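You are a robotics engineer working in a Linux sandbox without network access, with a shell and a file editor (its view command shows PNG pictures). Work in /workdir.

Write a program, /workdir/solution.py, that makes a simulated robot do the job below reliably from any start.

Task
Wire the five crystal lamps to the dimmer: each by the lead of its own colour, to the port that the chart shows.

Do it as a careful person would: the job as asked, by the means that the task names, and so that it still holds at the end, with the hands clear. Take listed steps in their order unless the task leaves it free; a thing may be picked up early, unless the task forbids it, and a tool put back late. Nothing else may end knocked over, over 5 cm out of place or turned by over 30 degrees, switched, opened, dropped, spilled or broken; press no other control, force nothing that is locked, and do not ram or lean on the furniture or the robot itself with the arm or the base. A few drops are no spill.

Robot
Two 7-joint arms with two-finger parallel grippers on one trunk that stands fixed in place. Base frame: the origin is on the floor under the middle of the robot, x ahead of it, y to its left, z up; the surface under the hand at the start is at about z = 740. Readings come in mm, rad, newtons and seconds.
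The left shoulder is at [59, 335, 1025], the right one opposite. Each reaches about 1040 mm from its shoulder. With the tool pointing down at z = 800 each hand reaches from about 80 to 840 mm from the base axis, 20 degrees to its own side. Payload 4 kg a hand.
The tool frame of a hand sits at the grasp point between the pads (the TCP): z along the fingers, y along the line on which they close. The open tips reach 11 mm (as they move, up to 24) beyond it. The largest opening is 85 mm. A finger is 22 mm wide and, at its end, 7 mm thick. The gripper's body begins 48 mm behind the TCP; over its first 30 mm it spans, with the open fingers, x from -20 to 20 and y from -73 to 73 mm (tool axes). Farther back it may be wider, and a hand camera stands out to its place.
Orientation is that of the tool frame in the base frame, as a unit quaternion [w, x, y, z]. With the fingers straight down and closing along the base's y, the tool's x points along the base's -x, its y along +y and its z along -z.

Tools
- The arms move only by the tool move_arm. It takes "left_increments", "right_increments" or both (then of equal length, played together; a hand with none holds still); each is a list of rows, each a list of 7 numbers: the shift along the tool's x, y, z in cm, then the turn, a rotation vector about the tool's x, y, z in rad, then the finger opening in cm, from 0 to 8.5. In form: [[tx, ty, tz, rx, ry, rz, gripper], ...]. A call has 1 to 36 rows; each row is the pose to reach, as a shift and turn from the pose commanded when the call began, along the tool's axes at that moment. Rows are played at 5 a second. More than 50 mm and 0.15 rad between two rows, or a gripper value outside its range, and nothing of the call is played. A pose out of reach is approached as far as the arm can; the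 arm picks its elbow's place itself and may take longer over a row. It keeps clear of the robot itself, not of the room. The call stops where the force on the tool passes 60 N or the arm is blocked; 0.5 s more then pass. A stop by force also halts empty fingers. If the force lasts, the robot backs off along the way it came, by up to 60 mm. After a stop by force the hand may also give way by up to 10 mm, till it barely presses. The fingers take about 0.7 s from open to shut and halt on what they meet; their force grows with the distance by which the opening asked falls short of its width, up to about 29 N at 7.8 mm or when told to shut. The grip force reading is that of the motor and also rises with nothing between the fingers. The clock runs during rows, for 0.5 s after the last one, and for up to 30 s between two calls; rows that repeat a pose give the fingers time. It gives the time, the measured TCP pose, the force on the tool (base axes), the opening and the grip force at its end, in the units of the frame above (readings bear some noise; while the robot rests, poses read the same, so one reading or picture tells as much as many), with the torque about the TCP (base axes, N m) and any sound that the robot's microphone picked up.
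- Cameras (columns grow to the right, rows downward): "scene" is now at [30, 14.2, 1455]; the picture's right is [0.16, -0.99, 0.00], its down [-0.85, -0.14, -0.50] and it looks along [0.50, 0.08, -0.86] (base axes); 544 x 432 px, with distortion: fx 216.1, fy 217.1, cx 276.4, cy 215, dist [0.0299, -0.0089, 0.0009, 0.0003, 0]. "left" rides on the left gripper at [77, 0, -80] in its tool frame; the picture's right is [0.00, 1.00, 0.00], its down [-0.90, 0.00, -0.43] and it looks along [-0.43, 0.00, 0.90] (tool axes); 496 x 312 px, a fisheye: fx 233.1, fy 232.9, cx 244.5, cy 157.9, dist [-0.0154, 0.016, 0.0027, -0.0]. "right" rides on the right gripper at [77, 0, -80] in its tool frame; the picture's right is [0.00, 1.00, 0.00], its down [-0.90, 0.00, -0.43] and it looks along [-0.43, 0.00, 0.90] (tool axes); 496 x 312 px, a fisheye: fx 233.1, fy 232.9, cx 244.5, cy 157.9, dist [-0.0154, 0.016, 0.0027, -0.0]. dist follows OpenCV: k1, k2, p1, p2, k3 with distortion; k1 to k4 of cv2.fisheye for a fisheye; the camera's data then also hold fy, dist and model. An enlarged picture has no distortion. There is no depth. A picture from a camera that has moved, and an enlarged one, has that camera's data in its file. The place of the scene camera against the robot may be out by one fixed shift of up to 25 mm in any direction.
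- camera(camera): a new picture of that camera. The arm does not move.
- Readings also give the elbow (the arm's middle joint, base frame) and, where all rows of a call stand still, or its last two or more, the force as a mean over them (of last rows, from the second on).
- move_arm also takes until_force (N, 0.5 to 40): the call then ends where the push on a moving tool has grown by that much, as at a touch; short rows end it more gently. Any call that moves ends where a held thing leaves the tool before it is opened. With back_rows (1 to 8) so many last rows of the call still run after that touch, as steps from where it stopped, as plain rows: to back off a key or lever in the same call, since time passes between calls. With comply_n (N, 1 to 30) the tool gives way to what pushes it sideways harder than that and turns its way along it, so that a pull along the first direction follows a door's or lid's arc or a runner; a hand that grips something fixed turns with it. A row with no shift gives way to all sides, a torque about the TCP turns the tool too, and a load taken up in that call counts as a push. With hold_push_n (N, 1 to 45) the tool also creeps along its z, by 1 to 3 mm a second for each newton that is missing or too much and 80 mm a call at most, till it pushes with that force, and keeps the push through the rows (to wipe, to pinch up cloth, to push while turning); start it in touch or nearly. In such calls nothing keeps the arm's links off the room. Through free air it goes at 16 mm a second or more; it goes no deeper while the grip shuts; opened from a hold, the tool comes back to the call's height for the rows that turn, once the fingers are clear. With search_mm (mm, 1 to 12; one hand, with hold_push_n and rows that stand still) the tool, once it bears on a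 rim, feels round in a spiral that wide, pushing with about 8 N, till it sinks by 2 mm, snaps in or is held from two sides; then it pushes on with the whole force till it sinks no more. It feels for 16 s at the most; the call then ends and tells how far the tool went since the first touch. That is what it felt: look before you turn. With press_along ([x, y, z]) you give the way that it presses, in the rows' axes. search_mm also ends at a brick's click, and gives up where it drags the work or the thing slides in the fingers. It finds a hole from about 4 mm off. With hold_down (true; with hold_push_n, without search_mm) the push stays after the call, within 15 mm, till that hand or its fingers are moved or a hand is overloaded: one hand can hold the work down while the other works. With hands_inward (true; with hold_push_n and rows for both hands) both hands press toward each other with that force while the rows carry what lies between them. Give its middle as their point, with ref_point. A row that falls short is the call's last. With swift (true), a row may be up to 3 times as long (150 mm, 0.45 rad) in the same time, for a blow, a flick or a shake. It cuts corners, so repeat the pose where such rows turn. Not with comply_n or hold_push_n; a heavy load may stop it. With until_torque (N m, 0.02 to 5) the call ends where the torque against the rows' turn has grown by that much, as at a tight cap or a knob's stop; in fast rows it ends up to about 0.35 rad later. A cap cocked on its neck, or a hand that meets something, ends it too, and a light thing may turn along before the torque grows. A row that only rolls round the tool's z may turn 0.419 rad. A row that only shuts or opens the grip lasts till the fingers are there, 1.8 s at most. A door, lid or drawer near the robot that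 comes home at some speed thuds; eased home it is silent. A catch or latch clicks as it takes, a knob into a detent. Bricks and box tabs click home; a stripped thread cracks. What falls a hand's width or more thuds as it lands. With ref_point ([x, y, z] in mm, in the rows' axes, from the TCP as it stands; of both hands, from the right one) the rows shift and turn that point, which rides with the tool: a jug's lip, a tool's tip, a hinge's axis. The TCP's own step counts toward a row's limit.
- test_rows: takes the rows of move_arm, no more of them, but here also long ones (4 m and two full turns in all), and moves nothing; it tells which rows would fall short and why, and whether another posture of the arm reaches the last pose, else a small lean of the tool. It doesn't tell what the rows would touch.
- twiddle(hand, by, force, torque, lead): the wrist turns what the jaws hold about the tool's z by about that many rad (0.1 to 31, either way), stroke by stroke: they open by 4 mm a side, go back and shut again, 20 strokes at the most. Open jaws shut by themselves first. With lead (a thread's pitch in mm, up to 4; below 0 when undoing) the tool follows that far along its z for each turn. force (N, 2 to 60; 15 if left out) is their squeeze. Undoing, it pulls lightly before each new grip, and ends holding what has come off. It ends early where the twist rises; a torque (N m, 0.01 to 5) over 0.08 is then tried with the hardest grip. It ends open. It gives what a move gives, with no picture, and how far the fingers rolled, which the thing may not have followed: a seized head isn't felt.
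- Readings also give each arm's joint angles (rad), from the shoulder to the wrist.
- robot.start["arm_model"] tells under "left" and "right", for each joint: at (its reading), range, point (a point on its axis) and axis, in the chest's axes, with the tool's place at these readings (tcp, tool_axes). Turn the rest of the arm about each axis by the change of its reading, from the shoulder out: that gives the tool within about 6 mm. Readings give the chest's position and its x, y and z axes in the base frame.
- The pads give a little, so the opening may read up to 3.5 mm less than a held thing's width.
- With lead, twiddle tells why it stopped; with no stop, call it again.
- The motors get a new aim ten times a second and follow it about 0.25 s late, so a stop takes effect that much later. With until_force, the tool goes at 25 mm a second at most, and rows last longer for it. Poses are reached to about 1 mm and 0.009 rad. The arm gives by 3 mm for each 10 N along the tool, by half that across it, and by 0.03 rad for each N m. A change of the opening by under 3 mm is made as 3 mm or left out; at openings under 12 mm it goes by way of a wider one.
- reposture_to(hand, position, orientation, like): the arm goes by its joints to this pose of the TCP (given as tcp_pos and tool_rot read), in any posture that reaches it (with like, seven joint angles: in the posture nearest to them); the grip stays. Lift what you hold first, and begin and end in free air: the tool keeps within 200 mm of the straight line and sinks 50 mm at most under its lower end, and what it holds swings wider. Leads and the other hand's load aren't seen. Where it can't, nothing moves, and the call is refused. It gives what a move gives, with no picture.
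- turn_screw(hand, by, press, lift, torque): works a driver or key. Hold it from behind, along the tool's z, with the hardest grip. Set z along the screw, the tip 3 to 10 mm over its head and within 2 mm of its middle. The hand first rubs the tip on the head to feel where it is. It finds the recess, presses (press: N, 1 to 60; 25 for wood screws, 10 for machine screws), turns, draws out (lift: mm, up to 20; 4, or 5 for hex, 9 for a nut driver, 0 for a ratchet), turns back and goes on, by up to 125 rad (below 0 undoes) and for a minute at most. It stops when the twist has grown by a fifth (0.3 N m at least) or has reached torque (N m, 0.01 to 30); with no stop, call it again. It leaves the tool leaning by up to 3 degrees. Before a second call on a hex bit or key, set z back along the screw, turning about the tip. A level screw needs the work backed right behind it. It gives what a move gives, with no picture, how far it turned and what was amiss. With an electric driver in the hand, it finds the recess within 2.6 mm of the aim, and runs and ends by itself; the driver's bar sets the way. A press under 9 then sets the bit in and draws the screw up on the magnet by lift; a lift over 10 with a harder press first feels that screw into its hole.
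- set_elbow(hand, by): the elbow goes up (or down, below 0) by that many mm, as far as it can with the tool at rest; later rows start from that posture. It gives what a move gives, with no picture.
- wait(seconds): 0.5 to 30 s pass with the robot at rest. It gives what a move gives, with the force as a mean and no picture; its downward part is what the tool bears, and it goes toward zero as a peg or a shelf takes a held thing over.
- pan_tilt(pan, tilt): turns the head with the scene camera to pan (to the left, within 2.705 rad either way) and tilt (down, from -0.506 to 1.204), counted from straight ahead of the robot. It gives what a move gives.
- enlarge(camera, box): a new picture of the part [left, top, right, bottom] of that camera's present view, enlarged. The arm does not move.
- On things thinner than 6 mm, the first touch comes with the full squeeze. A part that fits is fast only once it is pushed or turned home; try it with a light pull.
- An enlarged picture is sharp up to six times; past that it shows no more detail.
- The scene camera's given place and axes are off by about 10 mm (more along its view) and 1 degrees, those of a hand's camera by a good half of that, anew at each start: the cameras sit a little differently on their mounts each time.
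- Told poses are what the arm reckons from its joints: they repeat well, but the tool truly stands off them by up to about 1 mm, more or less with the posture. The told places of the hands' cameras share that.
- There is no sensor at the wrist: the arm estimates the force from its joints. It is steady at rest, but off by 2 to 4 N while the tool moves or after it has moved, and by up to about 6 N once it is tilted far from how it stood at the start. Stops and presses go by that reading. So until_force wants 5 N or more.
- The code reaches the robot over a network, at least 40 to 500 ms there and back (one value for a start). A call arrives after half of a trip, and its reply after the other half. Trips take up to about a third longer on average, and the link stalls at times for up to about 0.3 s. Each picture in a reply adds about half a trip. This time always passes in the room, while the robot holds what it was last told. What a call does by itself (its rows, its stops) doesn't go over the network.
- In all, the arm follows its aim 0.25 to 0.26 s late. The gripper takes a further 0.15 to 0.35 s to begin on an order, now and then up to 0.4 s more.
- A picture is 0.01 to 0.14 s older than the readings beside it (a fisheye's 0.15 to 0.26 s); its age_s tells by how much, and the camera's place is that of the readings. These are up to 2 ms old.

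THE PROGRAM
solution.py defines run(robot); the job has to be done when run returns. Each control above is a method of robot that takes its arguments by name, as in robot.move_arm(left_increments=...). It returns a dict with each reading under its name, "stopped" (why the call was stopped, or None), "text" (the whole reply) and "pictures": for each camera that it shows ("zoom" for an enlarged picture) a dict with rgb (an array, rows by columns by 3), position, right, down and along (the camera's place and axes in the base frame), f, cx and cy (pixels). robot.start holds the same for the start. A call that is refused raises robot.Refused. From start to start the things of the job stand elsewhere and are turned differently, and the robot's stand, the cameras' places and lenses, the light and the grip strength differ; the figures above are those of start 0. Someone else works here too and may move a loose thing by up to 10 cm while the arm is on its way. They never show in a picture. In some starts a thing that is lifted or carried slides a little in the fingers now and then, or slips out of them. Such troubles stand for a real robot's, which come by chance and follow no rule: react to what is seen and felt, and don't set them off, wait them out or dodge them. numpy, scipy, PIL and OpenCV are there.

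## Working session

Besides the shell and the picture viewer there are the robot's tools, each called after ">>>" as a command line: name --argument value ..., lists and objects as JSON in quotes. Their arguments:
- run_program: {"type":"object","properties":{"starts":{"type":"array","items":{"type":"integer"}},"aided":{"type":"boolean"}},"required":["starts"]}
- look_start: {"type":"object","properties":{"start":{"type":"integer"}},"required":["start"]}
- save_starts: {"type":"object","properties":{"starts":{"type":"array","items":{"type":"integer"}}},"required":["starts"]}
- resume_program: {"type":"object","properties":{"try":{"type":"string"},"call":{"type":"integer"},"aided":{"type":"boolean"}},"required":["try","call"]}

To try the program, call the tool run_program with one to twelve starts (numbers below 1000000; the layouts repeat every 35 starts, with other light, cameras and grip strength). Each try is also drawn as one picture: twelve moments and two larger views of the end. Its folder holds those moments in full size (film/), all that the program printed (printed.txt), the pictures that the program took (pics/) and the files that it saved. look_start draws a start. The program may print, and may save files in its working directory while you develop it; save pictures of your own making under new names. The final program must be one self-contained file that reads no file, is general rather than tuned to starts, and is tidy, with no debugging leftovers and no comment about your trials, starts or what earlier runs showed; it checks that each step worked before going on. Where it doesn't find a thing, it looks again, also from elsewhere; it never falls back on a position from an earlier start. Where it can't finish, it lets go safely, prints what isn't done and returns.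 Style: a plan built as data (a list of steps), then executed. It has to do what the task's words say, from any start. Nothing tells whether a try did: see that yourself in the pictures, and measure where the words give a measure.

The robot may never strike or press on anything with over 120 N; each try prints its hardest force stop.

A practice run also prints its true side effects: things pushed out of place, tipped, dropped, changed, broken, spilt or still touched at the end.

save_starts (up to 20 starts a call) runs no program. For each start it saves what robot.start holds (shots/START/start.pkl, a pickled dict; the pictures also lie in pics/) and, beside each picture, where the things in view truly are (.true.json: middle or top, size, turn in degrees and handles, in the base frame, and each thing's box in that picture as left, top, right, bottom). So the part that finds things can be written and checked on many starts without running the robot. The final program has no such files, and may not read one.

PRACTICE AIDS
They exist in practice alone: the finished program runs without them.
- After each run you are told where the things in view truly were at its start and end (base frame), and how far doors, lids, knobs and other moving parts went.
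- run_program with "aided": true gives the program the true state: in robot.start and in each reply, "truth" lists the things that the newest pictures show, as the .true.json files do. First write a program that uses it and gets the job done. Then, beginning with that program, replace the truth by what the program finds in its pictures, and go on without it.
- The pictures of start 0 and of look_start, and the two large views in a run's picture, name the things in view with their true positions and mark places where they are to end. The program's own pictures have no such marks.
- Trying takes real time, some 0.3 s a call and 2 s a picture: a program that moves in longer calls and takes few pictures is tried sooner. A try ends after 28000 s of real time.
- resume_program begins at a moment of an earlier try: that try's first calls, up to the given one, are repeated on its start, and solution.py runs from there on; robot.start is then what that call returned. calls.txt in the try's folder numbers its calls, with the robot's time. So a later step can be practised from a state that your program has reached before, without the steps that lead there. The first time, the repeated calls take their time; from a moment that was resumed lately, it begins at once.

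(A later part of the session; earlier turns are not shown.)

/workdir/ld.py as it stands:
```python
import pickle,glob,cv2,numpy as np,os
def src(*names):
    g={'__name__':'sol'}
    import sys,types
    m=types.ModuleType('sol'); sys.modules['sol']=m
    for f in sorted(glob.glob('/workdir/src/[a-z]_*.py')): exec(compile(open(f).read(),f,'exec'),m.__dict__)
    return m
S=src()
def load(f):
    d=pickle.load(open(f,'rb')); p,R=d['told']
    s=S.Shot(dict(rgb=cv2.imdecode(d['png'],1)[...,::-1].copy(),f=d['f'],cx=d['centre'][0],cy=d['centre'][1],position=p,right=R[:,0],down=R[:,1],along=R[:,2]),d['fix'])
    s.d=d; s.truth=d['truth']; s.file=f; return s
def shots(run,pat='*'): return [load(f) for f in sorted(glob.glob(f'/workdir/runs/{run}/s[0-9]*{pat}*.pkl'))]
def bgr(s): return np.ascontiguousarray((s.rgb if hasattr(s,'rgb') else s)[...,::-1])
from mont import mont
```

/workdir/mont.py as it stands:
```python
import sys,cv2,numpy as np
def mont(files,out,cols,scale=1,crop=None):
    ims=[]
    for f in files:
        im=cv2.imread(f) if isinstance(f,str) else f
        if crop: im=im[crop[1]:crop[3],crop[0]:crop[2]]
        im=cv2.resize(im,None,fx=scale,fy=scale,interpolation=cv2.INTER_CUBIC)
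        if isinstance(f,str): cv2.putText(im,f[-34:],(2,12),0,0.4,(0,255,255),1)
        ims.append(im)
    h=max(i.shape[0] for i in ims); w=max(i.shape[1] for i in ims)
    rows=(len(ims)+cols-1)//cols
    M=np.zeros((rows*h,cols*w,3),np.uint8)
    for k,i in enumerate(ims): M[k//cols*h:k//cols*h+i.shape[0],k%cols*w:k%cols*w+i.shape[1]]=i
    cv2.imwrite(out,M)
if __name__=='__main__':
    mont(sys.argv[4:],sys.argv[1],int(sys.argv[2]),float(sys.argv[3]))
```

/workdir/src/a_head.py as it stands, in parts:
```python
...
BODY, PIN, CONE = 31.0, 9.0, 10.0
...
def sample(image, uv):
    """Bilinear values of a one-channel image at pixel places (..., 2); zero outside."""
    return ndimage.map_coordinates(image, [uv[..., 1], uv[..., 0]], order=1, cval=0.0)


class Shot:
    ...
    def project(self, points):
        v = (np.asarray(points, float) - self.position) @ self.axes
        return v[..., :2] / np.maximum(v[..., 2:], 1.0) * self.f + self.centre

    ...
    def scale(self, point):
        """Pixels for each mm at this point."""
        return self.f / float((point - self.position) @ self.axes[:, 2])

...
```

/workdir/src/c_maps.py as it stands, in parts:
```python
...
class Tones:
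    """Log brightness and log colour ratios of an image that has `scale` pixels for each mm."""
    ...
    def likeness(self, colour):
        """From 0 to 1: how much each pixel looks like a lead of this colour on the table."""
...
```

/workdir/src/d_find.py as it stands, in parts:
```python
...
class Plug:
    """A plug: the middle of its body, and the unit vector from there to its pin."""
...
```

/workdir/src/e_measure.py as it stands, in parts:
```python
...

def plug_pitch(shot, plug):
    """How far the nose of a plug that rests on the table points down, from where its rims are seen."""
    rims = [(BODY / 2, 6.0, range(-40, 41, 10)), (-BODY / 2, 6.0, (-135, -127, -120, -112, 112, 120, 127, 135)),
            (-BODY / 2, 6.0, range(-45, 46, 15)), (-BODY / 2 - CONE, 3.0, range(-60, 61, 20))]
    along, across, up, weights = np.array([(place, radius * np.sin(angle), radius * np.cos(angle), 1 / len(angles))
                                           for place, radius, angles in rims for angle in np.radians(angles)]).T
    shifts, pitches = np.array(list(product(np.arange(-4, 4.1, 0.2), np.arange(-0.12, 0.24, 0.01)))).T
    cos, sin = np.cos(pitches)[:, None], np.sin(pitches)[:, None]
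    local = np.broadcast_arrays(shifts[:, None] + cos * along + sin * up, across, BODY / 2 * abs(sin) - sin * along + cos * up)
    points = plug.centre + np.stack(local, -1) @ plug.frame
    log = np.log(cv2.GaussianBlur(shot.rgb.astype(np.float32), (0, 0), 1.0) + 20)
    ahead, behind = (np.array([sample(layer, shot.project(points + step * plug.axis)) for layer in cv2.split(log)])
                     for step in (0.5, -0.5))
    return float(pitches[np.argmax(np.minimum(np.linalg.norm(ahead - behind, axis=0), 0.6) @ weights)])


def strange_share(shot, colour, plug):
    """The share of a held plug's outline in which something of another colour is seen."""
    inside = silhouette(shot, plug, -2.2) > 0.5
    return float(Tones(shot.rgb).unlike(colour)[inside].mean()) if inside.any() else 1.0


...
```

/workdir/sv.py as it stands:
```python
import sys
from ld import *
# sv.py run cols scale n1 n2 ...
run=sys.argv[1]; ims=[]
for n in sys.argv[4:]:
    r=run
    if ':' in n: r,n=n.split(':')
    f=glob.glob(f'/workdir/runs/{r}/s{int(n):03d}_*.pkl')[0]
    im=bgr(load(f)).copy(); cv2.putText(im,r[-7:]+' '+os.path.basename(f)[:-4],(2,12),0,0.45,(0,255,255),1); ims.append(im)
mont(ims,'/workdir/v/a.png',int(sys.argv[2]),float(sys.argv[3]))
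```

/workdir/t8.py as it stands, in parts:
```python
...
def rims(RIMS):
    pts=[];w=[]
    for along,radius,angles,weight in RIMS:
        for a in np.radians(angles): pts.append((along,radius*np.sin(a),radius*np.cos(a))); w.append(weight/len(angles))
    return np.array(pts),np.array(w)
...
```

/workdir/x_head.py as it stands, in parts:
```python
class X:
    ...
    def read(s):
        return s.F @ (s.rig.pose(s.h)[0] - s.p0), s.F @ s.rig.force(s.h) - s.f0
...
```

```bash
cd /workdir && grep -h HEARD runs/033*/log.txt runs/031*/log.txt | cut -d' ' -f4- | sort | uniq -c; python3 - <<'E'
p='src/e_measure.py'; s=open(p).read()
s=s.replace('''def plug_pitch(shot, plug):
    """How far the nose of a plug that rests on the table points down, from where its rims are seen."""''','''def plug_offsets(shot, plug):
    """How far ahead of this place a gripped plug rests and how far its nose points down, from its rims."""''')
s=s.replace("np.arange(-4, 4.1, 0.2), np.arange(-0.12, 0.24, 0.01)","np.arange(-12, 12.1, 0.2), np.arange(-0.12, 0.24, 0.01)")
s=s.replace("""    return float(pitches[np.argmax(np.minimum(np.linalg.norm(ahead - behind, axis=0), 0.6) @ weights)])
""","""    best = np.argmax(np.minimum(np.linalg.norm(ahead - behind, axis=0), 0.6) @ weights)
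    return float(shifts[best]), float(pitches[best])
""")
open(p,'w').write(s)
E
cat > t12.py <<'E'
from ld import *
import re
from multiprocessing import Pool
def one(f):
    s=load(f); pts=s.d['points']; 
    ax=pts[4]-pts[0]; ax/=np.linalg.norm(ax); c=pts.mean(0)-5.5*ax
    T=[t for t in s.truth if t['name'].endswith('plug')]
    if not T: return None
    t=min(T,key=lambda t:np.linalg.norm(np.array(t['centre'])-c)); true=(np.array(t['centre'])-c)@ax
    if not 12.5<s.d['width']<14.5: return None
    out=[]
    for d in (0,-7,7):
        sh,p=S.plug_offsets(s,S.Plug(c+d*ax,ax)); out.append(sh+d-true)
    return f,t['name'],c[2]>760,out
if __name__=='__main__':
    fs=sorted(glob.glob('runs/03[13]*/s*check_hold*.pkl'))
    R=[r for r in Pool(8).map(one,fs) if r]
    for air in (False,True):
        e=np.array([r[3] for r in R if r[2]==air]); print(air,len(e),np.round(np.percentile(e,[2,10,50,90,98],axis=0).T,1).tolist(),(abs(e)>2.5).sum(0))
    print([(r[0][5:21],r[1][:2],r[2],np.round(r[3],0).tolist()) for r in R if max(map(abs,r[3]))>3][:25])
E
nproc; time python3 t12.py
```

```text
      2    HEARD heard: thud
2
False 236 [[-9.5, -0.9, 0.4, 1.8, 3.3], [-10.2, -1.0, 0.4, 1.7, 2.9], [-1.1, -0.6, 0.6, 2.0, 6.8]] [23 23 12]
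True 142 [[-2.0, -0.8, 0.7, 1.7, 2.3], [-2.0, -0.8, 0.7, 1.7, 2.3], [-2.0, -0.8, 0.7, 1.7, 2.3]] [3 3 3]
[('031_start5/s112_', 'wh', np.False_, [-10.0, -10.0, 0.0]), ('031_start6/s063_', 'wh', np.False_, [-8.0, -8.0, 2.0]), ('031_start6/s091_', 'gr', np.False_, [-9.0, -9.0, 14.0]), ('033_start1/s102_', 'wh', np.False_, [-7.0, -7.0, 1.0]), ('033_start3/s056_', 'gr', np.False_, [-11.0, -11.0, -0.0]), ('033_start3/s174_', 'wh', np.False_, [-7.0, -7.0, 1.0]), ('033_start4/s192_', 'wh', np.False_, [4.0, 4.0, 4.0]), ('033_start4/s207_', 'gr', np.False_, [-8.0, -8.0, 1.0]), ('033_start4/s219_', 'gr', np.False_, [0.0, 0.0, 6.0]), ('033_start4/s229_', 'gr', np.False_, [2.0, 2.0, 9.0]), ('033_start4/s234_', 'gr', np.False_, [6.0, 6.0, 6.0]), ('033_start4/s239_', 'gr', np.False_, [7.0, 7.0, 7.0]), ('033_start4/s244_', 'gr', np.False_, [3.0, -16.0, 3.0]), ('033_start4/s323_', 'gr', np.False_, [-21.0, -21.0, -0.0]), ('033_start4/s328_', 'gr', np.False_, [-11.0, -11.0, 2.0]), ('033_start4/s352_', 'gr', np.False_, [-9.0, -9.0, 2.0]), ('033_start4/s362_', 'gr', np.False_, [-13.0, -13.0, 2.0]), ('033_start6/s056_', 'wh', np.False_, [-7.0, -7.0, 1.0]), ('033_start6/s084_', 'gr', np.False_, [10.0, -10.0, 10.0]), ('033_start6/s103_', 'bl', np.False_, [6.0, 6.0, 6.0]), ('033_start7/s104_', 'wh', np.False_, [-9.0, -9.0, 0.0]), ('033_start8/s063_', 'wh', np.False_, [-9.0, -9.0, 0.0]), ('033_start8/s091_', 'gr', np.False_, [-9.0, -9.0, -1.0]), ('033_start8/s184_', 'bl', np.False_, [0.0, 0.0, 23.0])]
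real	0m44.230s
user	1m0.898s
sys	0m25.117s
```

```bash
cd /workdir && python3 sv.py 031_start5 5 0.6 112 031_start6:63 031_start6:91 033_start3:56 033_start4:207 033_start4:234 033_start6:84 033_start6:103 033_start8:91 033_start8:184
```

```text
(no output)
```

View /workdir/v/a.png

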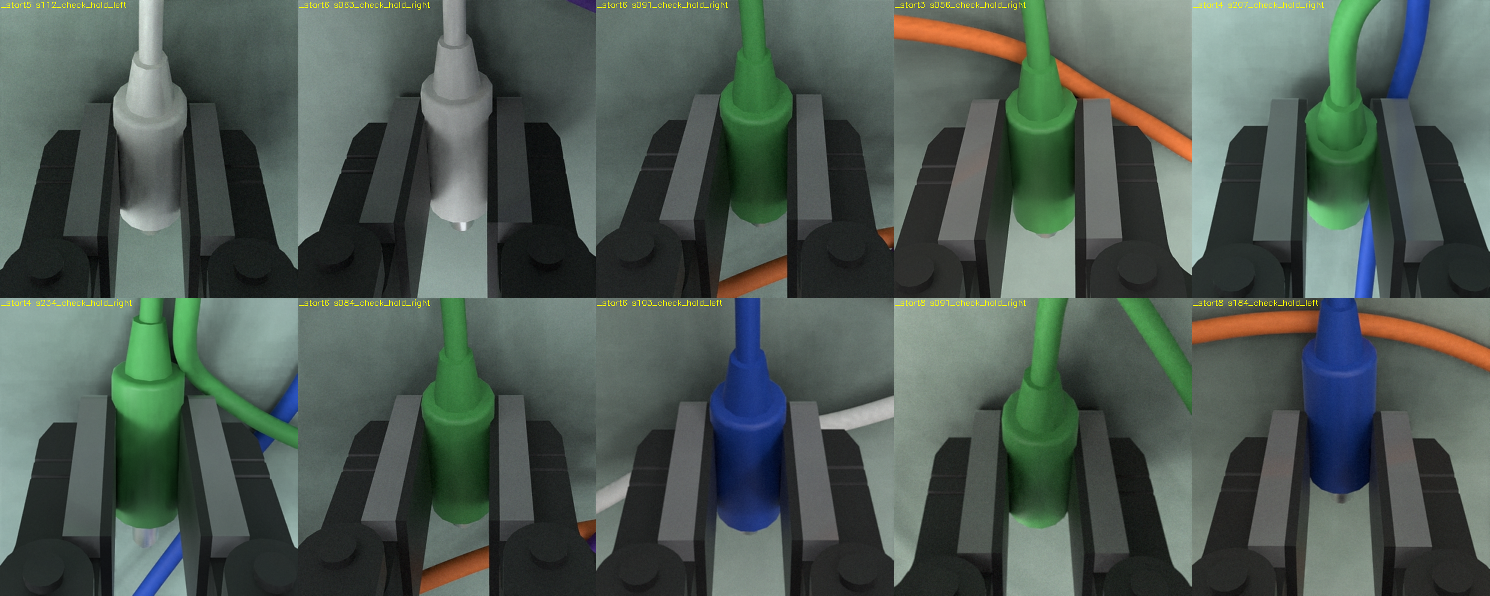

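```bash
cd /workdir && python3 - <<'E'
p='src/e_measure.py'; s=open(p).read()
a=s.index("def plug_offsets"); b=s.index("def strange_share")
s=s[:a]+'''def plug_offsets(shot, colour, plug):
    """How far ahead of this place a gripped plug rests and how far its nose points down, from its rims."""
    rims = [(BODY / 2, 6.0, 1, range(-40, 41, 10)), (-BODY / 2, 6.0, -1, (-135, -127, -120, -112, 112, 120, 127, 135)),
            (-BODY / 2, 6.0, 0, range(-45, 46, 15)), (-BODY / 2 - CONE, 3.0, 0, range(-60, 61, 20))]
    along, across, up, outward, weights = np.array([
        (place, radius * np.sin(angle), radius * np.cos(angle), outward, 1 / len(angles))
        for place, radius, outward, angles in rims for angle in np.radians(angles)]).T
    shifts, pitches = np.array(list(product(np.arange(-12, 12.1, 0.2), np.arange(-0.12, 0.3, 0.01)))).T
    cos, sin = np.cos(pitches)[:, None], np.sin(pitches)[:, None]
    local = shifts[:, None] + cos * along + sin * up, across, BODY / 2 * abs(sin) - sin * along + cos * up
    points = plug.centre + np.stack(np.broadcast_arrays(*local), -1) @ plug.frame

    def step(layers, width):
        ahead, behind = (shot.project(points + side * width * plug.axis) for side in (1, -1))
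        return np.array([sample(layer, behind) - sample(layer, ahead) for layer in layers])

    log = np.log(cv2.GaussianBlur(shot.rgb.astype(np.float32), (0, 0), 1.0) + 20)
    edges = np.minimum(np.linalg.norm(step(cv2.split(log), 0.5), axis=0), 0.6)
    outline = outward * step([Tones(shot.rgb, shot.scale(plug.centre)).likeness(colour)], 3.0)[0]
    best = np.argmax((edges + 0.4 * outline) @ weights)
    return float(shifts[best]), float(pitches[best])


'''+s[b:]
open(p,'w').write(s)
s=open('t12.py').read()
s=s.replace("sh,p=S.plug_offsets(s,S.Plug(c+d*ax,ax)); out.append(sh+d-true)","sh,p=S.plug_offsets(s,t['name'].split()[0],S.Plug(c+d*ax,ax)); out.append(sh+d-true); P.append(p)").replace("out=[]","out=[]; P=[]").replace("c[2]>760,out","c[2]>760,out,np.degrees(P[0]),90-t.get('tilt',90)").replace("Pool(8)","Pool(2)")
s+="""    e=np.array([(abs(r[4])-abs(r[5])) for r in R if not r[2]]); print('pitch',np.percentile(e,[2,10,50,90,98]).round(1))\n"""
open('t12.py','w').write(s)
E
time python3 t12.py
```

```text
False 236 [[-1.0, -0.5, 0.6, 1.8, 2.6], [-1.2, -0.6, 0.5, 1.8, 2.6], [-1.0, -0.5, 0.6, 1.9, 4.7]] [ 6  7 10]
True 142 [[-2.0, -0.8, 0.7, 1.7, 2.3], [-2.0, -0.8, 0.7, 1.7, 2.3], [-2.0, -0.8, 0.7, 1.7, 2.3]] [2 2 2]
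[('033_start4/s192_', 'wh', np.False_, [4.0, 4.0, 4.0]), ('033_start4/s219_', 'gr', np.False_, [2.0, 2.0, 4.0]), ('033_start4/s229_', 'gr', np.False_, [2.0, 2.0, 5.0]), ('033_start4/s239_', 'gr', np.False_, [7.0, 7.0, 7.0]), ('033_start4/s244_', 'gr', np.False_, [3.0, -24.0, 3.0]), ('033_start4/s323_', 'gr', np.False_, [0.0, -28.0, 6.0]), ('033_start6/s103_', 'bl', np.False_, [6.0, 6.0, 6.0]), ('033_start8/s184_', 'bl', np.False_, [0.0, 0.0, 20.0])]
pitch [-3.6 -0.5  0.6  1.7  5.5]
real	1m17.923s
user	2m8.036s
sys	0m21.635s
```

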